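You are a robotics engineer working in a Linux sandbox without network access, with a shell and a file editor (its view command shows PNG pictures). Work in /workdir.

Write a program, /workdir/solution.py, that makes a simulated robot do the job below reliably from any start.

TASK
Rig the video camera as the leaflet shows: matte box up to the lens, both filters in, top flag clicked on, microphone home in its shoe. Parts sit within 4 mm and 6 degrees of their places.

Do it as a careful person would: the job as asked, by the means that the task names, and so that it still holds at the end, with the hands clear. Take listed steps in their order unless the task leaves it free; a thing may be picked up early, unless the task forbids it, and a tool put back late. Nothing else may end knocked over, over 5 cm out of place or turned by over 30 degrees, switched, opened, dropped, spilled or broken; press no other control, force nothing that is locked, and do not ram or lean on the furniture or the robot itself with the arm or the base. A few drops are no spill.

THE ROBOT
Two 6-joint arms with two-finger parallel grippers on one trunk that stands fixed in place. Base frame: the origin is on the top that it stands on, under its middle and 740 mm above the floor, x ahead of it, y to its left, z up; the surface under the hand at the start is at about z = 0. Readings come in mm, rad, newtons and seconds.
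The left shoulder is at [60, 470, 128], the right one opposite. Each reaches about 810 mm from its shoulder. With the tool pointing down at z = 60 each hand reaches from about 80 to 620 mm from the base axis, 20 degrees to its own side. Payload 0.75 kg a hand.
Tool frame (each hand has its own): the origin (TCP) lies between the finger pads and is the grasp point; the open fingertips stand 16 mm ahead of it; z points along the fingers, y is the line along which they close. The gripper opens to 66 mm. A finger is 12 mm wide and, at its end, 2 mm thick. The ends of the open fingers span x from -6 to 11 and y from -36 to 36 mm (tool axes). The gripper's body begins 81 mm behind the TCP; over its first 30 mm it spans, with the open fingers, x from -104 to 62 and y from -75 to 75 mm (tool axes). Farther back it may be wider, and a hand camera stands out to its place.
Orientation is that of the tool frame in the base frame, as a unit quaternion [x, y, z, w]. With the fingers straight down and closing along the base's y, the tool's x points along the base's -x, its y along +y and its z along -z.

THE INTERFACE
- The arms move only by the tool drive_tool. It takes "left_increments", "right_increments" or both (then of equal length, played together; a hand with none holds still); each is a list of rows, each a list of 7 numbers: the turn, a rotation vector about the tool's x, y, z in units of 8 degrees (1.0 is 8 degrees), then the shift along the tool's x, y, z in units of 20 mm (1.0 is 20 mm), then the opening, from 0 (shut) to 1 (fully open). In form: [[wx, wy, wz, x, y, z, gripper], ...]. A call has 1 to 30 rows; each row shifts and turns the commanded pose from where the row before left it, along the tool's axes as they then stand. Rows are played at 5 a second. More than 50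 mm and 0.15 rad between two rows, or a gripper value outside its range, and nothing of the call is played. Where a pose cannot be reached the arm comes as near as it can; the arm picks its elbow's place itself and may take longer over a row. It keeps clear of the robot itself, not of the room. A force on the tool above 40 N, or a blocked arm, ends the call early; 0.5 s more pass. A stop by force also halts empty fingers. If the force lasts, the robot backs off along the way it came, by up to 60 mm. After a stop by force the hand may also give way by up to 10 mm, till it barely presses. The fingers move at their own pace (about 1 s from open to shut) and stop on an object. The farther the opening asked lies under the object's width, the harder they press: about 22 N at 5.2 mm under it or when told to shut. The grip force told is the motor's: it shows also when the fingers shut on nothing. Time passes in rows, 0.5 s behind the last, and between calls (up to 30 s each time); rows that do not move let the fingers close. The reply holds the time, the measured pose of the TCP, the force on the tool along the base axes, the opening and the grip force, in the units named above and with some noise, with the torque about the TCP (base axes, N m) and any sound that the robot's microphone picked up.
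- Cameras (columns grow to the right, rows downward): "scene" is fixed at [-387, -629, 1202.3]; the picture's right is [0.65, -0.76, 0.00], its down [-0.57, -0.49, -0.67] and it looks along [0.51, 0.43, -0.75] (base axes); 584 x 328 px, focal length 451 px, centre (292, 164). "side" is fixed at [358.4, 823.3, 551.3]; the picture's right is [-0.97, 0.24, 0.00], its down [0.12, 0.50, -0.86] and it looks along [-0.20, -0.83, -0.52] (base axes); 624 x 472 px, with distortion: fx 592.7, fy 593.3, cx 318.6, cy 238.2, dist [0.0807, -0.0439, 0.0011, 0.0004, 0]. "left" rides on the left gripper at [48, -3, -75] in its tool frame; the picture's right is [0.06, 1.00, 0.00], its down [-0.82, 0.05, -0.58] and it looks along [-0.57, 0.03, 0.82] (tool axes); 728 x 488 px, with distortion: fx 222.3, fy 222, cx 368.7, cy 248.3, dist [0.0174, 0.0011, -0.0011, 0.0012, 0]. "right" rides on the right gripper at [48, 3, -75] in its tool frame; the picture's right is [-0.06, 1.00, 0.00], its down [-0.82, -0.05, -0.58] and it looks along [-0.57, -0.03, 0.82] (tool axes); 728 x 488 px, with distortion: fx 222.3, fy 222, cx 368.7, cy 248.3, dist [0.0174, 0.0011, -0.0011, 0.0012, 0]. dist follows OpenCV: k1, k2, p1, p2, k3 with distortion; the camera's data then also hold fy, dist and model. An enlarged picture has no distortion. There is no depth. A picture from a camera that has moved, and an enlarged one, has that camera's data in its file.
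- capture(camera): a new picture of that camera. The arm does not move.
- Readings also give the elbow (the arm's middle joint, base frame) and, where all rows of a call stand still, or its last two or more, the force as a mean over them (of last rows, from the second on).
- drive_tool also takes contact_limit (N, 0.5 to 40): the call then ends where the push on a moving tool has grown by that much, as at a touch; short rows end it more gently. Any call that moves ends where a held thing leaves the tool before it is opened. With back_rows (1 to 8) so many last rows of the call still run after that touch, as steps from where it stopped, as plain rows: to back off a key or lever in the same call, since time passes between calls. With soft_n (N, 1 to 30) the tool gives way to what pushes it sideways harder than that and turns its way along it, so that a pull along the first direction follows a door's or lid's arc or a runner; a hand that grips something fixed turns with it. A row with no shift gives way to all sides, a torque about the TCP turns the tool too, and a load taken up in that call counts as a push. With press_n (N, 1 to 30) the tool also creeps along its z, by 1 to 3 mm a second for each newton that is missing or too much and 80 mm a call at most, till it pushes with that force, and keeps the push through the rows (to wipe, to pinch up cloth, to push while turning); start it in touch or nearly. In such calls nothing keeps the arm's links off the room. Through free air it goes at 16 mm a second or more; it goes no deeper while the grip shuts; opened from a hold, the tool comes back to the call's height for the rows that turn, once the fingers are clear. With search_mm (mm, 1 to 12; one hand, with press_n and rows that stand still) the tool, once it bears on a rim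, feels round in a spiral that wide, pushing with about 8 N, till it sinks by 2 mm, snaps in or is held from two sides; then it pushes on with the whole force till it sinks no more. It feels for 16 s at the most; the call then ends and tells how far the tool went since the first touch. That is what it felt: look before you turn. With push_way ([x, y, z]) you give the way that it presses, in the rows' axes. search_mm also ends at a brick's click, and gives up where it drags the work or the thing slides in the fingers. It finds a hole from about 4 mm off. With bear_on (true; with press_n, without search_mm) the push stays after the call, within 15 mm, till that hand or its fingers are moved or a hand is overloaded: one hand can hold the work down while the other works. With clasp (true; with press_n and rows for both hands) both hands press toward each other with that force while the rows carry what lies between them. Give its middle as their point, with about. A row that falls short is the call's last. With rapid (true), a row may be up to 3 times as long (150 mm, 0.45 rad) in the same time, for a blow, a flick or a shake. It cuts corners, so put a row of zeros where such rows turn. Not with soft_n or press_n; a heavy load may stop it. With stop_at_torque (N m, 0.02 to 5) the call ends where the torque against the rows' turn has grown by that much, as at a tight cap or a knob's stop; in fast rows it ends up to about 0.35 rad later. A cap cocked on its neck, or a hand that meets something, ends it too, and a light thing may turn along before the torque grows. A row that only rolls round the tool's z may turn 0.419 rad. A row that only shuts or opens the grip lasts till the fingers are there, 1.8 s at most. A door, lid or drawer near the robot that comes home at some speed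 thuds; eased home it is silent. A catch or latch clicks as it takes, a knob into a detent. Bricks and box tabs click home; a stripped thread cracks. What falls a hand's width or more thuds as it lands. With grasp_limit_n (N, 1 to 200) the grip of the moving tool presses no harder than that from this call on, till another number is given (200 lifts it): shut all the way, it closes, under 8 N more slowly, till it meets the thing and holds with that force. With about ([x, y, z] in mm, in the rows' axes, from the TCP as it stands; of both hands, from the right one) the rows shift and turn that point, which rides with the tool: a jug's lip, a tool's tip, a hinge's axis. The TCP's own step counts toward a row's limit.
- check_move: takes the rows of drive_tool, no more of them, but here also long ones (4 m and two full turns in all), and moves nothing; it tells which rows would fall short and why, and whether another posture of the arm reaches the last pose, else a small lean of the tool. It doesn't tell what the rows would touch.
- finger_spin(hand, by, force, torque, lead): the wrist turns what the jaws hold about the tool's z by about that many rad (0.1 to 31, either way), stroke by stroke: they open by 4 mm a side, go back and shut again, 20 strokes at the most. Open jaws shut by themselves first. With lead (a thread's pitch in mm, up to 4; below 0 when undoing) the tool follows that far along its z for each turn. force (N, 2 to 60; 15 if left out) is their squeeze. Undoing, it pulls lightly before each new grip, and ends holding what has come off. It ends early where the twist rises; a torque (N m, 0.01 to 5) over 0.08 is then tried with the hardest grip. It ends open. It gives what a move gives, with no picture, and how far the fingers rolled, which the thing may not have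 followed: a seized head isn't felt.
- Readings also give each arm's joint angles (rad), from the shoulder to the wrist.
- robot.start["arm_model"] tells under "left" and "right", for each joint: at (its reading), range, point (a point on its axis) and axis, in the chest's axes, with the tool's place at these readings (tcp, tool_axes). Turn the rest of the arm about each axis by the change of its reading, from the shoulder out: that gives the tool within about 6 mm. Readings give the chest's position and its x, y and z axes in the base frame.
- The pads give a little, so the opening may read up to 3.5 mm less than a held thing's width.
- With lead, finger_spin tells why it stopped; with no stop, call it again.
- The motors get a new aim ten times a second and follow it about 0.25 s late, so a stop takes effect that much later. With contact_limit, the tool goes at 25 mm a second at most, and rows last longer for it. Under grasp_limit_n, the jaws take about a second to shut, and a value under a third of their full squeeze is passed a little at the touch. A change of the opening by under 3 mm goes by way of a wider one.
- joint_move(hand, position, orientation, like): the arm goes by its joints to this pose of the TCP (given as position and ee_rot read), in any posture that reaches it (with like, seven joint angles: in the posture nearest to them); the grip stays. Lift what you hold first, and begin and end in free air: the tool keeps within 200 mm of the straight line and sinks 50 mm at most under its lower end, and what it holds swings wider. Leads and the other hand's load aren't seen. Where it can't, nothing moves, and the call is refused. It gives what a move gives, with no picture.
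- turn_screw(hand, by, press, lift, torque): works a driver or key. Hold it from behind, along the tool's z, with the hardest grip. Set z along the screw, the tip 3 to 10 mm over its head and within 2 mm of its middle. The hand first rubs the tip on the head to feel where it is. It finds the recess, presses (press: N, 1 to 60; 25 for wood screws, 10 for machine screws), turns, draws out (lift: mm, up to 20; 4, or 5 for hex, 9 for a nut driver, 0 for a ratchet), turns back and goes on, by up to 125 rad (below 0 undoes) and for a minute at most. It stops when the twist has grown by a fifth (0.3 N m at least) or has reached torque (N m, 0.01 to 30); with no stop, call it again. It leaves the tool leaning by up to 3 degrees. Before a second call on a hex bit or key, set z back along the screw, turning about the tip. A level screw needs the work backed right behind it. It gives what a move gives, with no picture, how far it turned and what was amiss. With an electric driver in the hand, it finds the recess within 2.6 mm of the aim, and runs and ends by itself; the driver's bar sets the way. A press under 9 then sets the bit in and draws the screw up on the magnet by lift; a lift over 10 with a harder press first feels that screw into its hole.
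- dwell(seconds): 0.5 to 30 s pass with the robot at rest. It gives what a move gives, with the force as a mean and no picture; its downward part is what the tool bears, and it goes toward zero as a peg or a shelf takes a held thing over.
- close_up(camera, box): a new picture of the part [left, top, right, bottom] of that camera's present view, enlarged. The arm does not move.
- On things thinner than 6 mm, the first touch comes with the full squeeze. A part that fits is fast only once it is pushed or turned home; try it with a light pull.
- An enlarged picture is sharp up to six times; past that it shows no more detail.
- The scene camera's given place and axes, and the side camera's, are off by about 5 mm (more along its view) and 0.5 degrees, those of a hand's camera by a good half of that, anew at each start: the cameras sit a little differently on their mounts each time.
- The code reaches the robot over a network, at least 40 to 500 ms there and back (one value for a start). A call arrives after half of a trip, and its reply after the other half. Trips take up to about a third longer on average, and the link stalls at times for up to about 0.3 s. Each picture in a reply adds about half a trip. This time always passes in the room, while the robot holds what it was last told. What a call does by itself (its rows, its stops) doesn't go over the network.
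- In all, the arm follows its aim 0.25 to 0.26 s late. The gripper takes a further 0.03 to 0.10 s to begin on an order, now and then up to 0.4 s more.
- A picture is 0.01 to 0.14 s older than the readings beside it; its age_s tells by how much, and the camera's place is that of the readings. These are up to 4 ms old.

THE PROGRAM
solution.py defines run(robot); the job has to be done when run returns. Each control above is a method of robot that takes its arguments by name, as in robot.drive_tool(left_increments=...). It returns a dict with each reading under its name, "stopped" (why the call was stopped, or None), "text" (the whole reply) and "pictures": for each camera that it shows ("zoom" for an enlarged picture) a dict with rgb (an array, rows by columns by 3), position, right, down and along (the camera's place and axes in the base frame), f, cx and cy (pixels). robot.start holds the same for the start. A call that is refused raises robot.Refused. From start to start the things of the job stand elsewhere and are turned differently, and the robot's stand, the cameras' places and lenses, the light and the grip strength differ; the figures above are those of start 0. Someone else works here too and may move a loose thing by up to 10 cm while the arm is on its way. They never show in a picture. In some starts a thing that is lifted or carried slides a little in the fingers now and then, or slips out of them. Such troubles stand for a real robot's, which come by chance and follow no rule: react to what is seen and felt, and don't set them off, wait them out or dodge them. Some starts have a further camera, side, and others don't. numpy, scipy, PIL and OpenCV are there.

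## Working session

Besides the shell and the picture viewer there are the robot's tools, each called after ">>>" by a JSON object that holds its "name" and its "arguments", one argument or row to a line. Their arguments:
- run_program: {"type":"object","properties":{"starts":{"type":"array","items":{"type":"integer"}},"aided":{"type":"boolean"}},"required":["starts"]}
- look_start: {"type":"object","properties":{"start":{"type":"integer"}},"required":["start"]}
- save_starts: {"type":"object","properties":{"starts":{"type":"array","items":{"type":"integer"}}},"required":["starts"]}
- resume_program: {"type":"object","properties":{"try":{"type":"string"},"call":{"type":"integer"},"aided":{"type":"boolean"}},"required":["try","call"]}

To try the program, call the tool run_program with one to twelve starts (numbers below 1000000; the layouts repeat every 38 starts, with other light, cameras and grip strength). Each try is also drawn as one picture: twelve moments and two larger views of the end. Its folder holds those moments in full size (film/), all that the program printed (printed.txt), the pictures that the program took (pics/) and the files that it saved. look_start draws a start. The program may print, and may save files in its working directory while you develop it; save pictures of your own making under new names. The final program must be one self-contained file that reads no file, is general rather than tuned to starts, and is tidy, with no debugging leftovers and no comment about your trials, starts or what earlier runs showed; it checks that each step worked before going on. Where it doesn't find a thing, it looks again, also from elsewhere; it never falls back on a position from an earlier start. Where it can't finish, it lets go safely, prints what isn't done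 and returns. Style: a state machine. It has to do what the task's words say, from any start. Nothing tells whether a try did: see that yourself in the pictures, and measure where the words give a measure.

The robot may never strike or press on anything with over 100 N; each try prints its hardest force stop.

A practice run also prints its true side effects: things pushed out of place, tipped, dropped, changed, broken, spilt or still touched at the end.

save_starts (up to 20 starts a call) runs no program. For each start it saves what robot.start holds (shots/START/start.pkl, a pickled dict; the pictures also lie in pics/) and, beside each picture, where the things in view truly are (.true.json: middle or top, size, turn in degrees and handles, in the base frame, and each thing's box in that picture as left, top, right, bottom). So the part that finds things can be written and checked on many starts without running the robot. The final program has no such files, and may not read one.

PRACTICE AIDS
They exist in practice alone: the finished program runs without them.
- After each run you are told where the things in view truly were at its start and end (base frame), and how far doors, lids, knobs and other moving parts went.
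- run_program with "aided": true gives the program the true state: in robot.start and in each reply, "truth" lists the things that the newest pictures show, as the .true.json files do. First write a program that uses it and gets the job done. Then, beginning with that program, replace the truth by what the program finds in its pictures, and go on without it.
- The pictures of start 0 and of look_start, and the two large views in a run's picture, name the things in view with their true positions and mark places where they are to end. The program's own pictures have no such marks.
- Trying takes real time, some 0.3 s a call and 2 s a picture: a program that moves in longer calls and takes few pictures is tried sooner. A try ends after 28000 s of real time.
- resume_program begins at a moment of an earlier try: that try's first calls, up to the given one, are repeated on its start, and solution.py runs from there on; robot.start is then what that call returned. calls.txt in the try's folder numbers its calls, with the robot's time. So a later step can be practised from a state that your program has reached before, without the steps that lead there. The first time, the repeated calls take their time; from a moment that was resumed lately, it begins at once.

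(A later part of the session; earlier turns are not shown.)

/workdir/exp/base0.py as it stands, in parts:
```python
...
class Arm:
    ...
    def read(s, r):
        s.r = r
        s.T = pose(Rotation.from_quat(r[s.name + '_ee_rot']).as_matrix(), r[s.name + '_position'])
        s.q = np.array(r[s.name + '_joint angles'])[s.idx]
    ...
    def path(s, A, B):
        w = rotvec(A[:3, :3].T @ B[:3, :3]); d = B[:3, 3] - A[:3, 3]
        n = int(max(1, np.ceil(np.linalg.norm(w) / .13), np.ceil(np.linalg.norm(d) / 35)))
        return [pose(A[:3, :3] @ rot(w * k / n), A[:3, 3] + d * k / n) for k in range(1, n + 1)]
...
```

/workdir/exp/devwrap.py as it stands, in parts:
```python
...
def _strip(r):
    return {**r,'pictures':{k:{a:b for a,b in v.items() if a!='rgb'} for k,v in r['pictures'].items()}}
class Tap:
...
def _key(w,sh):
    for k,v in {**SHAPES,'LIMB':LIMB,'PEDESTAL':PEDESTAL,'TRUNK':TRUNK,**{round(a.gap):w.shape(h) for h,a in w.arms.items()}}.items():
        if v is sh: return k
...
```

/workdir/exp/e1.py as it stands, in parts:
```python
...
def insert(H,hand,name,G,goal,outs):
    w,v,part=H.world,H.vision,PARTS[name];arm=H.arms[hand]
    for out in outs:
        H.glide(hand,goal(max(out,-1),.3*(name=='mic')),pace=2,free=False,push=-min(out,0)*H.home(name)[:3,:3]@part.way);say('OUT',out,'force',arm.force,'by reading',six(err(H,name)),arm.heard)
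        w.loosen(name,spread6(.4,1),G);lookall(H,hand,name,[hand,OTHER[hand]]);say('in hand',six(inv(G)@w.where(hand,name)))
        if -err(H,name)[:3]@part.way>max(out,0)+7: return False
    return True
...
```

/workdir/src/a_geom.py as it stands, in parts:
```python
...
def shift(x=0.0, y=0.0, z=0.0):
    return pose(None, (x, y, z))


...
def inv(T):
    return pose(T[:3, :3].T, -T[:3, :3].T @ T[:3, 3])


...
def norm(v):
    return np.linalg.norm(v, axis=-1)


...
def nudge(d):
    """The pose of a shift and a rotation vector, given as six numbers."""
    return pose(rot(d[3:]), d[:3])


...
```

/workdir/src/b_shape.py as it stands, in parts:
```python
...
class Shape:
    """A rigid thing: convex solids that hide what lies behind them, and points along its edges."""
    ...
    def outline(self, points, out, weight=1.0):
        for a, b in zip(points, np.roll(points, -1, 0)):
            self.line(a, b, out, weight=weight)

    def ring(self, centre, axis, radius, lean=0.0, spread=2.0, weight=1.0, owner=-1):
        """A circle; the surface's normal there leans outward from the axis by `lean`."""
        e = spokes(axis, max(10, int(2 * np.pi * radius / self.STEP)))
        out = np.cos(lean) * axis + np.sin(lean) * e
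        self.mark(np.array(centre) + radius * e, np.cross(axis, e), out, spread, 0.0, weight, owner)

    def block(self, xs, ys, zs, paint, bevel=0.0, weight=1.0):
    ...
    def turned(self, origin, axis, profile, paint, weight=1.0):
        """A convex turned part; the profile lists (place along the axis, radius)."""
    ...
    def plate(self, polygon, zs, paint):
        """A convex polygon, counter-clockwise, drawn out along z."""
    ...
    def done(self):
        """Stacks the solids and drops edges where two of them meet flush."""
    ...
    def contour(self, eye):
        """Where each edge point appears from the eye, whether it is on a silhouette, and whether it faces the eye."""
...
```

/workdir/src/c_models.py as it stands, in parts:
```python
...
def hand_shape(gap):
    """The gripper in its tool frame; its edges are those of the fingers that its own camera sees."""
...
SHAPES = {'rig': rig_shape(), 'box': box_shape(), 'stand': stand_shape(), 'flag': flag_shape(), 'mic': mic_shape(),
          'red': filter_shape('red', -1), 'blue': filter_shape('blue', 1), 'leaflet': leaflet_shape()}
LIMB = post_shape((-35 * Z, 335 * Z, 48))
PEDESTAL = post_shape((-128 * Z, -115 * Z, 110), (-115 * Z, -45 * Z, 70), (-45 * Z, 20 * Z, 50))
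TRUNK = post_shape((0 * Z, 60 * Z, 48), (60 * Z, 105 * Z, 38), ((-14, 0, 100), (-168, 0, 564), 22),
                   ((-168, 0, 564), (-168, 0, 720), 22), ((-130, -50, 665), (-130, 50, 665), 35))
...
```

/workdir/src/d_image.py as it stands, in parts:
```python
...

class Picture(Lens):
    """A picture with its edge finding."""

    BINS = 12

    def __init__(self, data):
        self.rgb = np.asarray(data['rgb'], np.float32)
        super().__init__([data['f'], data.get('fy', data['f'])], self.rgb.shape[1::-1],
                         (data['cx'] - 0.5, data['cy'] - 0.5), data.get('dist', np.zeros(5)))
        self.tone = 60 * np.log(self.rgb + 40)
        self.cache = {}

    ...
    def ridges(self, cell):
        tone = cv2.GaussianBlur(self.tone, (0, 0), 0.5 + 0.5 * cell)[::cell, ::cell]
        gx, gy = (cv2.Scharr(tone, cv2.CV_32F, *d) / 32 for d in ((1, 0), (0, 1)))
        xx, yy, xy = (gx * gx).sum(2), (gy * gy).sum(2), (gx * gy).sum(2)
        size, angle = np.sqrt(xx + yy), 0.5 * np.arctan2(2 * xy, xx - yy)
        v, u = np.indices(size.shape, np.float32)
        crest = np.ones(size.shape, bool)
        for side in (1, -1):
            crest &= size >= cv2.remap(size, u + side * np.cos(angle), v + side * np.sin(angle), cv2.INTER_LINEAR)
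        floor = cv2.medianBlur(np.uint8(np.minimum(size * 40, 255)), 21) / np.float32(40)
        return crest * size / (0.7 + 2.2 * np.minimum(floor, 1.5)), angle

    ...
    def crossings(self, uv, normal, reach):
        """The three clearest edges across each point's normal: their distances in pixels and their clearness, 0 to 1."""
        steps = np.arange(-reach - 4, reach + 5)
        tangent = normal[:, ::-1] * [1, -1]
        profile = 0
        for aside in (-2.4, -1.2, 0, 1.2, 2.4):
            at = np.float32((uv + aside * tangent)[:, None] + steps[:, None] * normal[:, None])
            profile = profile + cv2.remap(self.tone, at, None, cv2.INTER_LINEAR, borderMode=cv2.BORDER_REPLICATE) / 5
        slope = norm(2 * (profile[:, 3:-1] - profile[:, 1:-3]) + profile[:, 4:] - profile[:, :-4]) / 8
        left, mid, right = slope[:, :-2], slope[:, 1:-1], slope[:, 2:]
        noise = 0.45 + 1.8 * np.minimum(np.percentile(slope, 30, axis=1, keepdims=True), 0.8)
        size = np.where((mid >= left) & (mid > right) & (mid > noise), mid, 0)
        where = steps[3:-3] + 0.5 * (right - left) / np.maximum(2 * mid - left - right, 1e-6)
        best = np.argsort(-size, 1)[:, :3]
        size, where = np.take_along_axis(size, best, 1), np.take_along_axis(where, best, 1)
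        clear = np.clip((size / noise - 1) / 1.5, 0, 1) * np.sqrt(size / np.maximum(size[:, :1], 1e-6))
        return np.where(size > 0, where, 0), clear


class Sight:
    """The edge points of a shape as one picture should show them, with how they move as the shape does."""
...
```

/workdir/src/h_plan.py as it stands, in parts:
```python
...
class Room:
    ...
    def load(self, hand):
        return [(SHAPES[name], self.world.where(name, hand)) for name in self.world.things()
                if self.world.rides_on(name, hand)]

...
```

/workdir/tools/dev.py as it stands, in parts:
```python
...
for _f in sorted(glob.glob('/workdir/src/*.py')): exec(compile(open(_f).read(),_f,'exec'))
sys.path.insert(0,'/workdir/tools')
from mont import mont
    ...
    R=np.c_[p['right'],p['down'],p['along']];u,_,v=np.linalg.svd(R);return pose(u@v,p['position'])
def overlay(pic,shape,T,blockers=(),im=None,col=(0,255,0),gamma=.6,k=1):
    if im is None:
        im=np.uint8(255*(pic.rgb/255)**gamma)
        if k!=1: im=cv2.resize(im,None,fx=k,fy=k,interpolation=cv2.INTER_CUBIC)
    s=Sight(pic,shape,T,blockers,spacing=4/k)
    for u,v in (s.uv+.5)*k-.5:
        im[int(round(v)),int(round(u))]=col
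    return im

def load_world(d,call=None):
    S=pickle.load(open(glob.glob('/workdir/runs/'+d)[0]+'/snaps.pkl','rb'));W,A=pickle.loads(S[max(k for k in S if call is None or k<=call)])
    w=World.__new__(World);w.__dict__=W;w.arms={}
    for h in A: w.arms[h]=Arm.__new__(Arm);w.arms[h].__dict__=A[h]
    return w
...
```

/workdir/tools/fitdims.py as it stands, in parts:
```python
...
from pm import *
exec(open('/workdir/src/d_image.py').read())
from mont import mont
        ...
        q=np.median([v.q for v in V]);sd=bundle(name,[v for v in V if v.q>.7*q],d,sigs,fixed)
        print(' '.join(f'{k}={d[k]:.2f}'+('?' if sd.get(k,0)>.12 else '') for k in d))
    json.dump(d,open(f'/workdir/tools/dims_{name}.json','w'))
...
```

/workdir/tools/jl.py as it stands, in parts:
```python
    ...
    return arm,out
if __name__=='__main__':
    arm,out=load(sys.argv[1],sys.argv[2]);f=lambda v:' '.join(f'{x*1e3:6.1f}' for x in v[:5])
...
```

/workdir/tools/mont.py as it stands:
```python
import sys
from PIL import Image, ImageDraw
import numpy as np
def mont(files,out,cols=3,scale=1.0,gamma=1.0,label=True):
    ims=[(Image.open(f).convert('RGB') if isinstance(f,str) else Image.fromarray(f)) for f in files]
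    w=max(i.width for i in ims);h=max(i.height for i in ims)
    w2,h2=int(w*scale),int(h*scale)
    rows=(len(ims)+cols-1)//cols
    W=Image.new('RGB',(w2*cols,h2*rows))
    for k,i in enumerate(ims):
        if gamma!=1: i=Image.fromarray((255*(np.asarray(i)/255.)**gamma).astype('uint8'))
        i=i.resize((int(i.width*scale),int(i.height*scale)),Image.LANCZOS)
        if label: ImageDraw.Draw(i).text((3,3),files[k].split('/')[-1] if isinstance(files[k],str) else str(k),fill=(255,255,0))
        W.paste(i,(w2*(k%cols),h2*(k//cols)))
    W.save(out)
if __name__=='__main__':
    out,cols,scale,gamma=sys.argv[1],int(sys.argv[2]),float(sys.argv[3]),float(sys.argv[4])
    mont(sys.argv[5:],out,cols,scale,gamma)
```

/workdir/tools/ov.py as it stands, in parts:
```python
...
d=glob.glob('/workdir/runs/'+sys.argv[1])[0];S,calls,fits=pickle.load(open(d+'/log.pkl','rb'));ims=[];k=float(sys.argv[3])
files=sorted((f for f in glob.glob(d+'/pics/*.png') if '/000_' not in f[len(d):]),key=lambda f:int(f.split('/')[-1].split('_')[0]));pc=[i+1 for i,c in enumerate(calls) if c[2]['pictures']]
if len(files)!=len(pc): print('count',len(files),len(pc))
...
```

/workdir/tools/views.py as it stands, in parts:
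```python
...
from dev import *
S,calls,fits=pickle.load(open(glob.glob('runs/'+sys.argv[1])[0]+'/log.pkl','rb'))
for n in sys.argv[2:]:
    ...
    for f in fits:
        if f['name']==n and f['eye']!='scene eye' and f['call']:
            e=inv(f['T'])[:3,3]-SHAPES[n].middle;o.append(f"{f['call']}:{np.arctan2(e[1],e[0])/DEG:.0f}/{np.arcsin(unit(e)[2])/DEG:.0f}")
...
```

View /workdir/view/a.png

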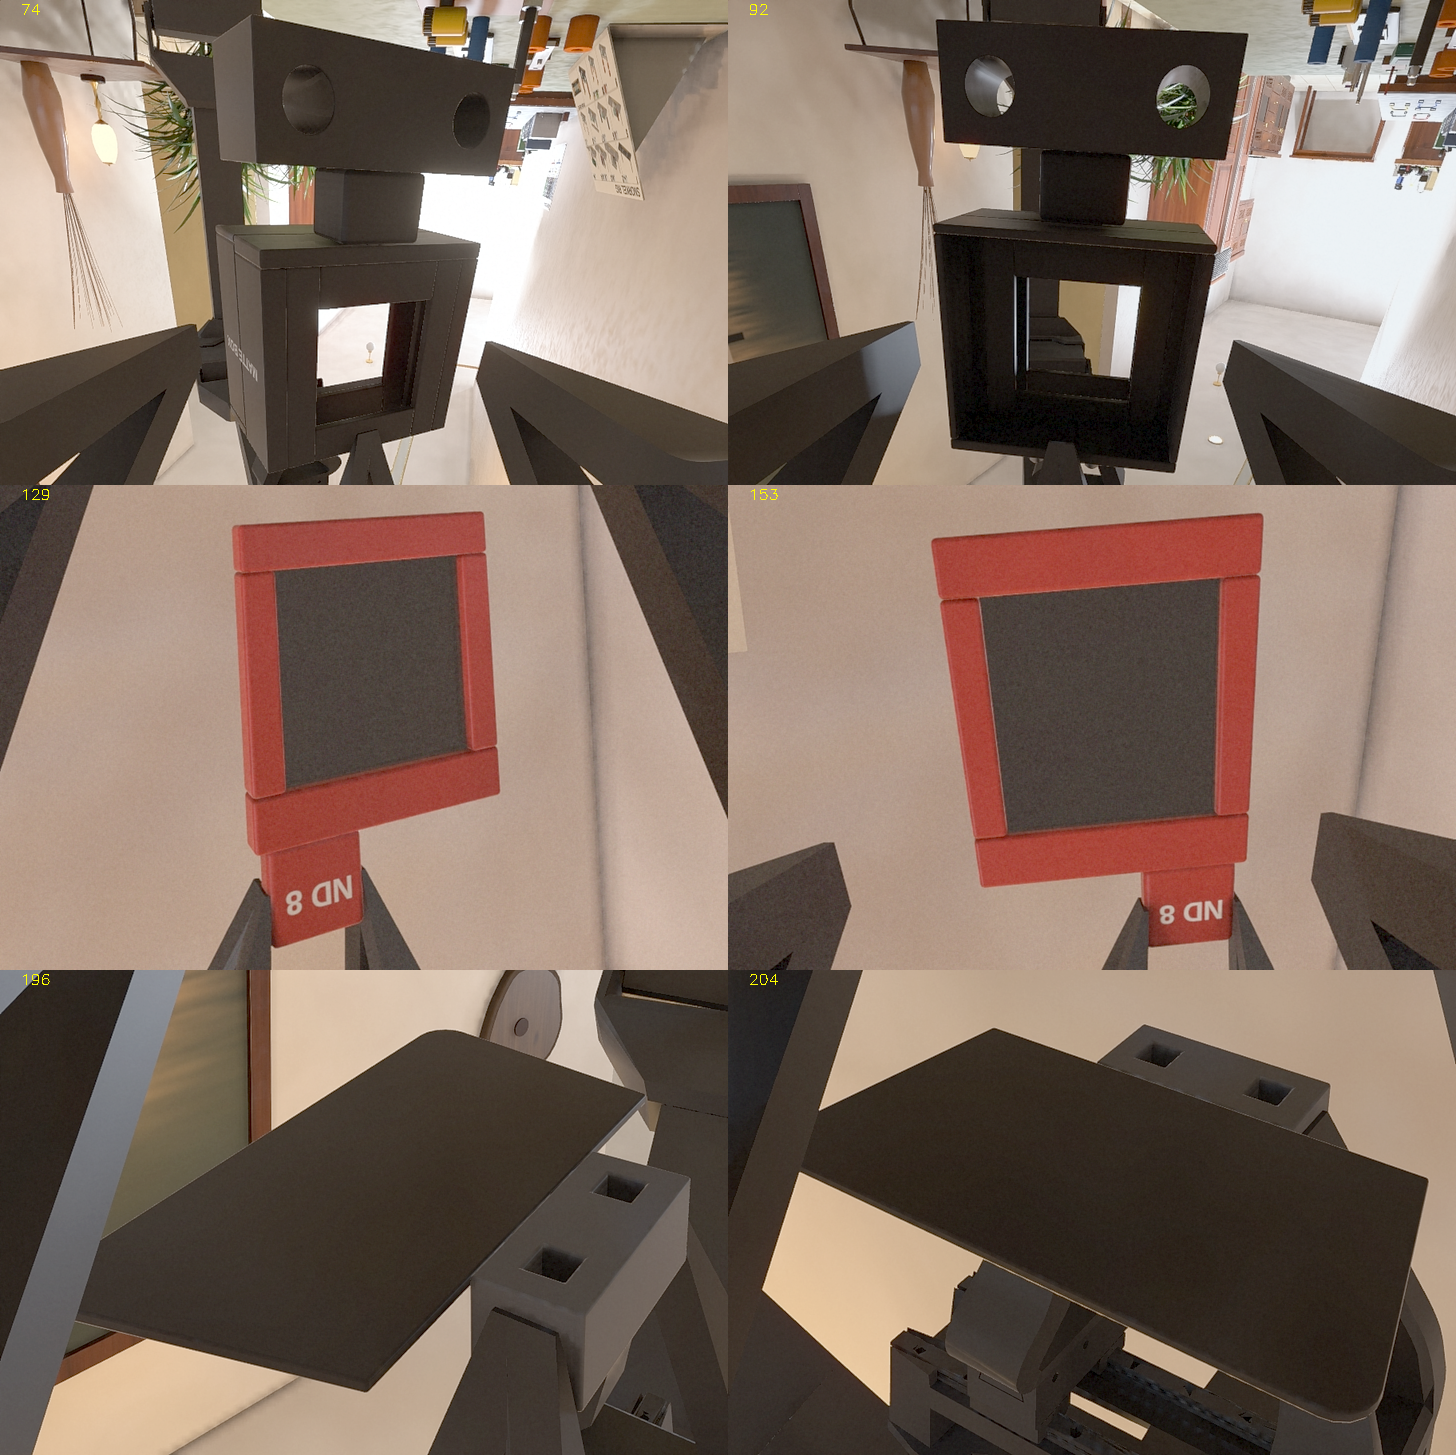

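```bash
cd /workdir; cat > tools/pm2.py <<'EOF'
from types import SimpleNamespace as NS
def box(d):
    d=NS(**d);s=Shape();k='black';B=d.bev;b=d.bev2
    s.block((d.fx0,d.fx1),(-d.fy,d.fy),(0,d.fz),k)
    s.block((d.nx0,d.nx1),(-d.ny,d.ny),(d.fz,d.z0),k,d.nbev)
    x0,x1=-d.hx,d.hx
    for g in(-1,1):
        s.ring((d.fx0,g*d.by,d.bz),-X,d.br,weight=2);s.ring((d.fx1,g*d.by,d.bz),X,d.br,weight=2)
        s.block((x0,d.xh),(g*d.sy,g*d.w),(d.zf,d.z1),k,B)
        s.block((d.xh,x1),(g*(d.w-d.t),g*d.w),(d.z0+d.tb,d.z1-d.tt),k,b)
        for xs in((x0,d.xa),(d.xb,d.xh)): s.block(xs,(g*d.wy,g*d.sy),(d.zf,d.z1),k,b)
        s.block((d.dx0,d.dx1),(g*d.dy,g*d.sy),(d.zf,d.z1),k,b,.5)
        s.turned((d.px,g*d.py,0),Z,[(d.z1,d.pr),(d.pz-d.pc,d.pr),(d.pz,d.pr2)],'steel')
    for xs in((x0,d.xa),(d.xb,d.xh)):
        s.block(xs,(-d.wy,d.wy),(d.wz1,d.z1),k,b)
        s.block(xs,(-d.wy,d.wy),(d.zf,d.wz0),k,b)
    s.block((x0,d.xh),(-d.w,d.w),(d.z0,d.zf),k,B)
    s.block((d.xh,x1),(-d.w,d.w),(d.z0,d.z0+d.tb),k,b)
    s.block((d.xh,x1),(-d.w,d.w),(d.z1-d.tt,d.z1),k,B)
    return s.done()
def filt(d,g=-1,k='red'):
    d=NS(**d);s=Shape()
    s.block((-d.t,d.t),(-d.w,d.w),(0,d.b0),k,d.bev)
    s.block((-d.t,d.t),(-d.w,d.w),(d.b1,d.h),k,d.bev)
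    for q in(-1,1): s.block((-d.t,d.t),(q*d.wi,q*d.w),(d.b0,d.b1),k,d.bev)
    s.block((-d.g,d.g),(-d.wi,d.wi),(d.b0,d.b1),'glass',weight=1)
    s.block((-d.t,d.t),(g*d.ty0,g*d.ty1),(d.h,d.top),k,d.tbev)
    return s.done()
def flag(d):
    d=NS(**d);s=Shape()
    s.block((d.x0,d.x1),(-d.y,d.y),(0,d.h),'grey')
    half=[(d.x1,d.py0),(d.px-7.1,d.py1),(d.px-3.5,d.py1-.6),(d.px-.9,d.py1-2.9),(d.px,d.py1-6)]
    s.plate([(x,-y) for x,y in half]+half[::-1],(d.pz0,d.pz1),'grey')
    for y in(-d.hy,d.hy):
        for z,o in((d.h,Z),(0,-Z)): s.outline([(d.hx+a*d.hw,y+b*d.hv,z) for a,b in((-1,-1),(1,-1),(1,1),(-1,1))],o,2)
    return s.done()
def mic(d):
    d=NS(**d);s=Shape()
    s.block((d.fx0,d.fx1),(-d.fy,d.fy),(0,d.fz),'black',d.fbev)
    s.block((d.nx0,d.nx1),(-d.ny,d.ny),(d.fz,22),'black',d.nbev)
    s.turned((0,0,d.z),X,[(d.x0,d.rc),(d.c+d.x0,d.r),(d.xm,d.r)],'black')
    s.turned((0,0,d.z),X,[(d.xm,d.r0),(d.xm+d.l0,d.R),(d.x1-d.l1,d.R),(d.x1,d.r1)],'orange')
    return s.done()
def rig(d):
    d=NS(**d);s=Shape()
    s.block((d.px0,d.px1),(-d.py,d.py),(d.pz0,d.pz),'steel',d.pbev,.6)
    s.block((d.kx0,d.kx1),(-d.ky,d.ky),(d.pz,d.kz),'black',d.kbev)
    s.block((d.nx0,d.nx1),(-d.ny,d.ny),(d.kz,d.z0),'steel',d.nbev,.3)
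    s.block((d.x0,d.x1),(-d.y,d.y),(d.z0,d.z1),'grey',d.bev)
    s.turned((0,0,d.lz),X,[(d.x1,d.lr),(d.lx-d.lc,d.lr),(d.lx,d.lr2)],'black')
    s.ring((d.lx,0,d.lz),X,d.gr)
    s.ring((d.bx,-d.y,d.bz),-Y,d.br)
    for g in(-1,1):
        s.turned((0,g*d.ry,d.rz),X,[(d.kx1,d.rr),(d.rx-d.rc,d.rr),(d.rx,d.rr2)],'steel')
        s.block((d.sxw,d.sx1),(g*d.sy1,g*d.sy2),(d.z1,d.sz0),'steel',.4)
        s.block((d.sx0,d.sx1),(g*d.sy0,g*d.sy2),(d.sz0,d.sz1),'steel',.4)
    s.block((d.sx1,d.sx2),(-d.sy2,d.sy2),(d.z1,d.sz1),'steel',.4)
    s.outline([(d.wx0,-d.y,d.wz0),(d.wx1,-d.y,d.wz0),(d.wx1,-d.y,d.wz1),(d.wx0,-d.y,d.wz1)],-Y)
    return s.done()
D0=dict(
box=dict(fx0=-27.8,fx1=12,fy=46,fz=32,by=30,bz=16,br=7.9,nx0=-26,nx1=0,ny=16,nbev=2,z0=54.5,z1=142,bev=1.2,bev2=.6,hx=27.9,xh=1.6,sy=37.7,w=46,t=3,tb=3,tt=5.5,xa=-24,xb=-2.2,wy=25,wz0=76,wz1=126,dx0=-14.8,dx1=-11.5,dy=30.1,zf=60.3,px=17,py=12,pz=150,pc=1.1,pr=3,pr2=1.9),
red=dict(t=4,w=37,wi=28,b0=12,b1=68,h=82,bev=1.3,g=1.5,ty0=8,ty1=34,tbev=1.6,top=106),
flag=dict(x0=-35.5,x1=-17.6,y=21,h=16,py0=46,px=35.4,py1=54.6,pz0=0,pz1=2,hy=12,hx=-26.5,hw=3.4,hv=3.4),
mic=dict(fx0=-6.6,fx1=17.3,fy=9.8,fz=3.5,fbev=.5,nbev=1.5,nx0=-2.6,nx1=13.1,ny=5.85,z=30,x0=-40.7,x1=41,xm=.3,r=11.55,c=1.3,rc=10.2,R=14,l0=2.8,r0=11.8,l1=6.4,r1=10.75),
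rig=dict(px0=-125.4,px1=80.1,py=55,pz0=2.2,pz=13,pbev=1.2,kx0=-100.9,kx1=-20.4,ky=45.5,kz=56,kbev=3.5,nx0=-85,nx1=-35.8,ny=28,nbev=1,x0=-110.6,x1=-10.4,y=40,z0=79.5,z1=168,bev=4.8,lz=122.9,lx=59.3,lr=29.3,lc=1.2,lr2=27,ry=30,rz=37.25,rr=7.5,rr2=6,rc=2,rx=125,sx0=-75.6,sxw=-77.6,sx1=-47.6,sx2=-43.6,sy0=7,sy1=10.5,sy2=13.35,sz0=172.1,sz1=175,wx0=-102.8,wx1=-42.4,wz0=113,wz1=155.5,gr=23.1,bx=-25.4,bz=147,br=7))
F=dict(box=box,flag=flag,mic=mic,red=filt,rig=rig)
FIX=dict(box=['w','pz'],red=['w','top'],flag=['x0','hy','y'],mic=['x1','R'],rig=['rx','ry','sz1','py'])
ORG=dict(rig=shift(-.8,0,-.75))
EOF
cat > tools/ba.py <<'EOF'
import sys;sys.path.insert(0,'/workdir/tools')
from dev import *
from PIL import Image
exec(open('/workdir/tools/pm2.py').read())
def shp(k): return hand_shape(k) if isinstance(k,int) else {**SHAPES,'LIMB':LIMB,'PEDESTAL':PEDESTAL,'TRUNK':TRUNK}[k]
def runpics(d):
    d=glob.glob('/workdir/runs/'+d)[0];S,calls,fits=pickle.load(open(d+'/log.pkl','rb'))
    files=sorted((f for f in glob.glob(d+'/pics/*.png') if '/000_' not in f[len(d):]),key=lambda f:int(f.split('/')[-1].split('_')[0]));pc=[i+1 for i,c in enumerate(calls) if c[2]['pictures']]
    return {c:(f,list(calls[c-1][2]['pictures'].values())[0]) for c,f in zip(pc,files)},fits
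def getpic(e): return Picture({**e[1],'rgb':np.asarray(Image.open(e[0]).convert('RGB'))})
def views(name,runs):
    V=[]
    for d in runs:
        P,fits=runpics(d);E=[]
        for f in fits:
            e=inv(f['T'])[:3,3]
            if f['name']==name and f['call'] and f['eye']!='scene eye' and f['q']>.55 and f['n']>120 and norm(e)<450 and all(norm(e-x)>15 for x in E):
                E.append(e);V.append(NS(d=d,call=f['call'],e=P[f['call']],T=f['T']@ORG.get(name,np.eye(4)),blk=[(shp(k),B,g) for k,B,g in f['blockers']]))
    return V
def bundle(name,V,d,sigs):
    keys=list(d);d0=dict(D0[name]);bias=0
    for sg in sigs:
        sh=F[name](d);alt=[]
        for k in keys:
            for h in(1e-4,-1e-4):
                a=F[name]({**d,k:d[k]+h})
                if len(a.rows)==len(sh.rows):break
            else: a=sh
            alt.append((a,h))
        n=len(keys)+1;H=np.zeros((n+6*len(V),)*2);g=np.zeros(len(H));R=[]
        for j,v in enumerate(V):
            pic=getpic(v.e);s=Sight(pic,sh,v.T,v.blk,most=1200,spacing=3);eye=inv(v.T)[:3,3]
            ix=np.r_[:n,n+6*j:n+6*j+6];H[ix[n:],ix[n:]]+=[.5]*3+[5000]*3
            Jd=np.stack([((a.contour(eye)[0][s.index]-s.points)/h*s.across[:,:3]).sum(1) for a,h in alt],1);Jd[abs(Jd)>100]=0
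            sig=np.hypot(np.maximum(1.2,sg*s.scale),s.blur);dd,c=pic.crossings(s.uv,s.normal,int(2.5*sig.max())+2)
            w=c*np.exp(-.5*(dd/sig[:,None])**2);k=w.argmax(1);m=np.arange(len(s));y,w=dd[m,k],w[m,k]
            at=lambda o:cv2.remap(pic.tone,np.float32(s.uv+(y+o)[:,None]*s.normal)[None],None,cv2.INTER_LINEAR)[0].mean(1)/60
            con=at(2.5)-at(-2.5);y=y-bias*con
            v.q=(w*s.weight).sum()/s.weight.sum();W=w*s.precision
            J=np.c_[Jd,con,s.across];H[np.ix_(ix,ix)]+=J.T@(J*W[:,None]);g[ix]+=J.T@(W*y);R.append(np.c_[sh.rows[s.index,13],y/s.scale,w,s.rim])
        H[range(n),range(n)]+=4
        for k in FIX[name]: i=keys.index(k);H[i,i]+=400;g[i]+=400*(d0[k]-d[k])
        x=np.linalg.solve(H,g);bias+=x[n-1]
        for k,e in zip(keys,x): d[k]=float(max(d[k]+e,.01) if 'bev' in k else d[k]+e)
        for j,v in enumerate(V): v.T=v.T@nudge(x[n+6*j:n+6*j+6])
    R=np.vstack(R);print('bias',round(bias,2),'q',np.mean([v.q for v in V]).round(3),'rms mm',np.sqrt(np.average(R[:,1]**2,weights=R[:,2])).round(3))
    return dict(zip(keys,np.sqrt(np.diag(np.linalg.inv(H)))[:n]))
if __name__=='__main__':
    name=sys.argv[1];d=dict(D0[name])
    V=views(name,['013_start14','013_start6','012_start6','010_start6','010_start19'])
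    sd=bundle(name,V,d,[.8,.8,.6,.5,.4,.3,.3,.3])
    print(len(V),' '.join(f'{k}={d[k]:.2f}'+('?' if sd.get(k,0)>.15 else '') for k in d))
    pickle.dump((d,[(v.d,v.call,v.T,v.q) for v in V]),open(f'/workdir/tools/ba_{name}.pkl','wb'))
    sh=F[name](d);os.makedirs('/tmp/ba',exist_ok=True)
    for v in V:
        pic=getpic(v.e);k=2;im=cv2.resize(np.uint8(255*(pic.rgb/255)**.6),None,fx=k,fy=k,interpolation=cv2.INTER_CUBIC)
        for u,w in (Sight(pic,sh,v.T,v.blk,most=1500,spacing=4).uv+.5)*k-.5: cv2.circle(im,(round(u),round(w)),1,(255,0,255) if im[int(w),int(u),1]>130 else (0,255,0),-1)
        Image.fromarray(im).save(f'/tmp/ba/{name}_{v.d}_{v.call}.jpg',quality=93)
EOF
time (python3 tools/ba.py box & python3 tools/ba.py red; wait;python3 tools/ba.py rig & python3 tools/ba.py flag; python3 tools/ba.py mic; wait)
```

```text
bias -0.79 q 0.834 rms mm 0.237
48 t=4.01 w=37.03 wi=27.96 b0=12.04 b1=67.88 h=81.85 bev=1.15 g=1.03 ty0=8.02 ty1=34.09 tbev=2.12 top=105.99
bias -0.35 q 0.8 rms mm 0.233
65 fx0=-27.92 fx1=11.90 fy=45.92 fz=31.83 by=30.10 bz=15.84 br=7.90 nx0=-25.88 nx1=-0.15 ny=15.76 nbev=1.33 z0=54.95 z1=141.86 bev=0.62 bev2=0.72 hx=28.00 xh=1.57 sy=37.97 w=45.99 t=2.94 tb=3.02 tt=4.91 xa=-24.13 xb=-2.49 wy=24.96 wz0=75.95 wz1=125.85 dx0=-15.35 dx1=-11.08 dy=30.24 zf=59.76 px=17.06 py=12.01 pz=150.00 pc=1.15 pr=2.96 pr2=1.81
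bias -0.3 q 0.897 rms mm 0.11
30 x0=-35.50 x1=-17.45 y=21.06 h=15.83 py0=46.15 px=35.91 py1=55.19 pz0=-0.07 pz1=1.74 hy=12.14 hx=-26.50 hw=3.50 hv=3.47
bias -0.64 q 0.885 rms mm 0.118
24 fx0=-6.11 fx1=17.86 fy=9.99 fz=3.40 fbev=0.37 nbev=0.56 nx0=-2.07 nx1=13.82 ny=5.94 z=30.01 x0=-39.36 x1=41.00 xm=0.84 r=11.50 c=1.09 rc=10.21 R=14.04 l0=3.06 r0=11.90 l1=6.17 r1=10.99
bias -0.25 q 0.813 rms mm 0.278
49 px0=-125.18? px1=79.58 py=54.90 pz0=2.13 pz=12.90? pbev=1.28? kx0=-100.08? kx1=-20.36 ky=44.60 kz=55.22 kbev=1.42? nx0=-85.00? nx1=-36.19? ny=28.10? nbev=1.24? x0=-110.42 x1=-10.41 y=39.97 z0=79.44 z1=167.95 bev=4.95 lz=122.57 lx=59.01 lr=29.40 lc=1.25 lr2=27.87 ry=30.16 rz=37.20 rr=7.47 rr2=6.01 rc=2.14 rx=125.00 sx0=-75.39 sxw=-77.49 sx1=-47.50 sx2=-43.43 sy0=6.97 sy1=10.61 sy2=13.45 sz0=171.92 sz1=175.00 wx0=-102.59? wx1=-42.35? wz0=113.10? wz1=155.63 gr=23.08 bx=-25.24? bz=146.76? br=7.22?
real	0m55.552s
user	1m12.521s
sys	0m1.544s
```

```bash
cd /workdir; python3 - <<'EOF'
s=open('src/d_image.py').read()
a=s.index("            profile = profile + cv2.remap(self.tone");b=s.index("        best = np.argsort(-size, 1)")
s=s[:a]+'''            profile = profile + cv2.remap(self.rgb, at, None, cv2.INTER_LINEAR, borderMode=cv2.BORDER_REPLICATE) / 5
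        slope, contrast = (norm(2 * (p[:, 3:-1] - p[:, 1:-3]) + p[:, 4:] - p[:, :-4]) / 8 for p in (profile, tone(profile)))
        left, mid, right = slope[:, :-2], slope[:, 1:-1], slope[:, 2:]
        noise = 0.45 + 1.8 * np.minimum(np.percentile(contrast, 30, axis=1, keepdims=True), 0.8)
        size = np.where((mid >= left) & (mid > right) & (contrast[:, 1:-1] > noise), contrast[:, 1:-1], 0)
        where = steps[3:-3] + 0.5 * (right - left) / np.maximum(2 * mid - left - right, 1e-6)
'''+s[b:]
s=s.replace("        self.tone = 60 * np.log(self.rgb + 40)\n","")
s=s.replace("""        tone = cv2.GaussianBlur(self.tone, (0, 0), 0.5 + 0.5 * cell)[::cell, ::cell]
        gx, gy = (cv2.Scharr(tone,""","""        smooth = cv2.GaussianBlur(tone(self.rgb), (0, 0), 0.5 + 0.5 * cell)[::cell, ::cell]
        gx, gy = (cv2.Scharr(smooth,""")
s=s.replace('''class Picture(Lens):''','''def tone(rgb):
    """Brightness on a scale that brings out edges in the dark."""
    return 60 * np.log(rgb + 40)


class Picture(Lens):''')
open('src/d_image.py','w').write(s)
EOF
sed -i 's/pic.tone/tone(pic.rgb)/' tools/ba.py; sed -i 's/ty0=8,ty1=34,tbev=1.6/ty0=8,ty1=34,tbev=2/; s/g=1.5,/g=1,/; s/sy=37.7,/sy=37.9,/; s/dx0=-14.8,dx1=-11.5/dx0=-15.2,dx1=-11.2/; s/kbev=3.5/kbev=1.5/; s/ky=45.5,kz=56/ky=45,kz=55.2/' tools/pm2.py
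(python3 tools/ba.py box & python3 tools/ba.py red; wait;python3 tools/ba.py rig & python3 tools/ba.py flag; python3 tools/ba.py mic; wait); ls /tmp/ba | grep rig | tr '\n' ' '
```

```text
bias -0.56 q 0.853 rms mm 0.243
48 t=4.02 w=37.03 wi=27.97 b0=12.04 b1=67.87 h=81.85 bev=1.16 g=1.04 ty0=8.02 ty1=34.09 tbev=2.14 top=105.99
bias -0.23 q 0.809 rms mm 0.23
65 fx0=-27.94 fx1=11.89 fy=45.92 fz=31.83 by=30.11 bz=15.82 br=7.89 nx0=-25.88 nx1=-0.16 ny=15.75 nbev=1.28 z0=54.95 z1=141.85 bev=0.60 bev2=0.71 hx=28.00 xh=1.59 sy=37.96 w=45.98 t=2.93 tb=3.03 tt=4.87 xa=-24.12 xb=-2.49 wy=24.96 wz0=75.94 wz1=125.84 dx0=-15.35 dx1=-11.07 dy=30.24 zf=59.77 px=17.04 py=12.00 pz=150.01 pc=1.17 pr=2.96 pr2=1.81
bias -0.19 q 0.905 rms mm 0.11
30 x0=-35.50 x1=-17.46 y=21.05 h=15.86 py0=46.15 px=35.90 py1=55.18 pz0=-0.06 pz1=1.75 hy=12.15 hx=-26.51 hw=3.51 hv=3.48
bias -0.48 q 0.894 rms mm 0.117
24 fx0=-6.11 fx1=17.86 fy=9.99 fz=3.42 fbev=0.38 nbev=0.58 nx0=-2.07 nx1=13.83 ny=5.95 z=30.01 x0=-39.33 x1=41.00 xm=0.85 r=11.50 c=1.07 rc=10.25 R=14.04 l0=3.05 r0=11.89 l1=6.17 r1=10.99
bias -0.1 q 0.815 rms mm 0.277
49 px0=-125.17? px1=79.63 py=54.91 pz0=2.16 pz=12.94? pbev=1.36? kx0=-100.03? kx1=-20.27 ky=44.62 kz=55.29 kbev=1.50? nx0=-85.00? nx1=-36.12? ny=28.08? nbev=1.16? x0=-110.36 x1=-10.31 y=39.99 z0=79.50 z1=167.93 bev=4.88 lz=122.56 lx=59.04 lr=29.39 lc=1.25 lr2=27.85 ry=30.16 rz=37.23 rr=7.46 rr2=6.00 rc=2.18 rx=125.00 sx0=-75.32 sxw=-77.40 sx1=-47.39 sx2=-43.32 sy0=7.00 sy1=10.59 sy2=13.45 sz0=171.92 sz1=175.00 wx0=-102.55? wx1=-42.24? wz0=112.96? wz1=155.60 gr=23.06 bx=-25.11? bz=146.74? br=7.21?
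rig_010_start19_22.jpg rig_010_start19_26.jpg rig_010_start19_31.jpg rig_010_start19_86.jpg rig_010_start19_89.jpg rig_010_start19_93.jpg rig_010_start6_21.jpg rig_010_start6_241.jpg rig_010_start6_25.jpg rig_010_start6_34.jpg rig_010_start6_48.jpg rig_010_start6_51.jpg rig_010_start6_55.jpg rig_012_start6_11.jpg rig_012_start6_13.jpg rig_012_start6_15.jpg rig_012_start6_17.jpg rig_012_start6_20.jpg rig_012_start6_23.jpg rig_012_start6_25.jpg rig_012_start6_27.jpg rig_012_start6_29.jpg rig_012_start6_33.jpg rig_012_start6_35.jpg rig_012_start6_37.jpg rig_012_start6_40.jpg rig_012_start6_43.jpg rig_012_start6_46.jpg rig_012_start6_50.jpg rig_012_start6_52.jpg rig_012_start6_54.jpg rig_013_start14_11.jpg rig_013_start14_13.jpg rig_013_start14_15.jpg rig_013_start14_17.jpg rig_013_start14_22.jpg rig_013_start14_24.jpg rig_013_start14_26.jpg rig_013_start14_28.jpg rig_013_start14_34.jpg rig_013_start14_36.jpg rig_013_start14_38.jpg rig_013_start14_41.jpg rig_013_start14_43.jpg rig_013_start14_46.jpg rig_013_start14_48.jpg rig_013_start14_50.jpg rig_013_start14_53.jpg rig_013_start14_55.jpg 
```

```bash
cd /workdir; python3 -c "
import sys;sys.path.insert(0,'tools')
from mont import mont
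import numpy as np
from PIL import Image
mont([np.asarray(Image.open('/tmp/ba/rig_'+n+'.jpg').resize((1092,732),Image.LANCZOS)) for n in('013_start14_15','012_start6_17')],'view/a.png',1,1.0,label=False)"; python3 tools/ov.py 011_start19 1 1.7 12; cp view/a.png view/b.png;python3 -c "
import sys;sys.path.insert(0,'tools')
from mont import mont
import numpy as np
from PIL import Image
mont([np.asarray(Image.open('/tmp/ba/rig_'+n+'.jpg').resize((1092,732),Image.LANCZOS)) for n in('013_start14_15','010_start19_26')],'view/a.png',1,1.0,label=False)"
```

```text
(no output)
```

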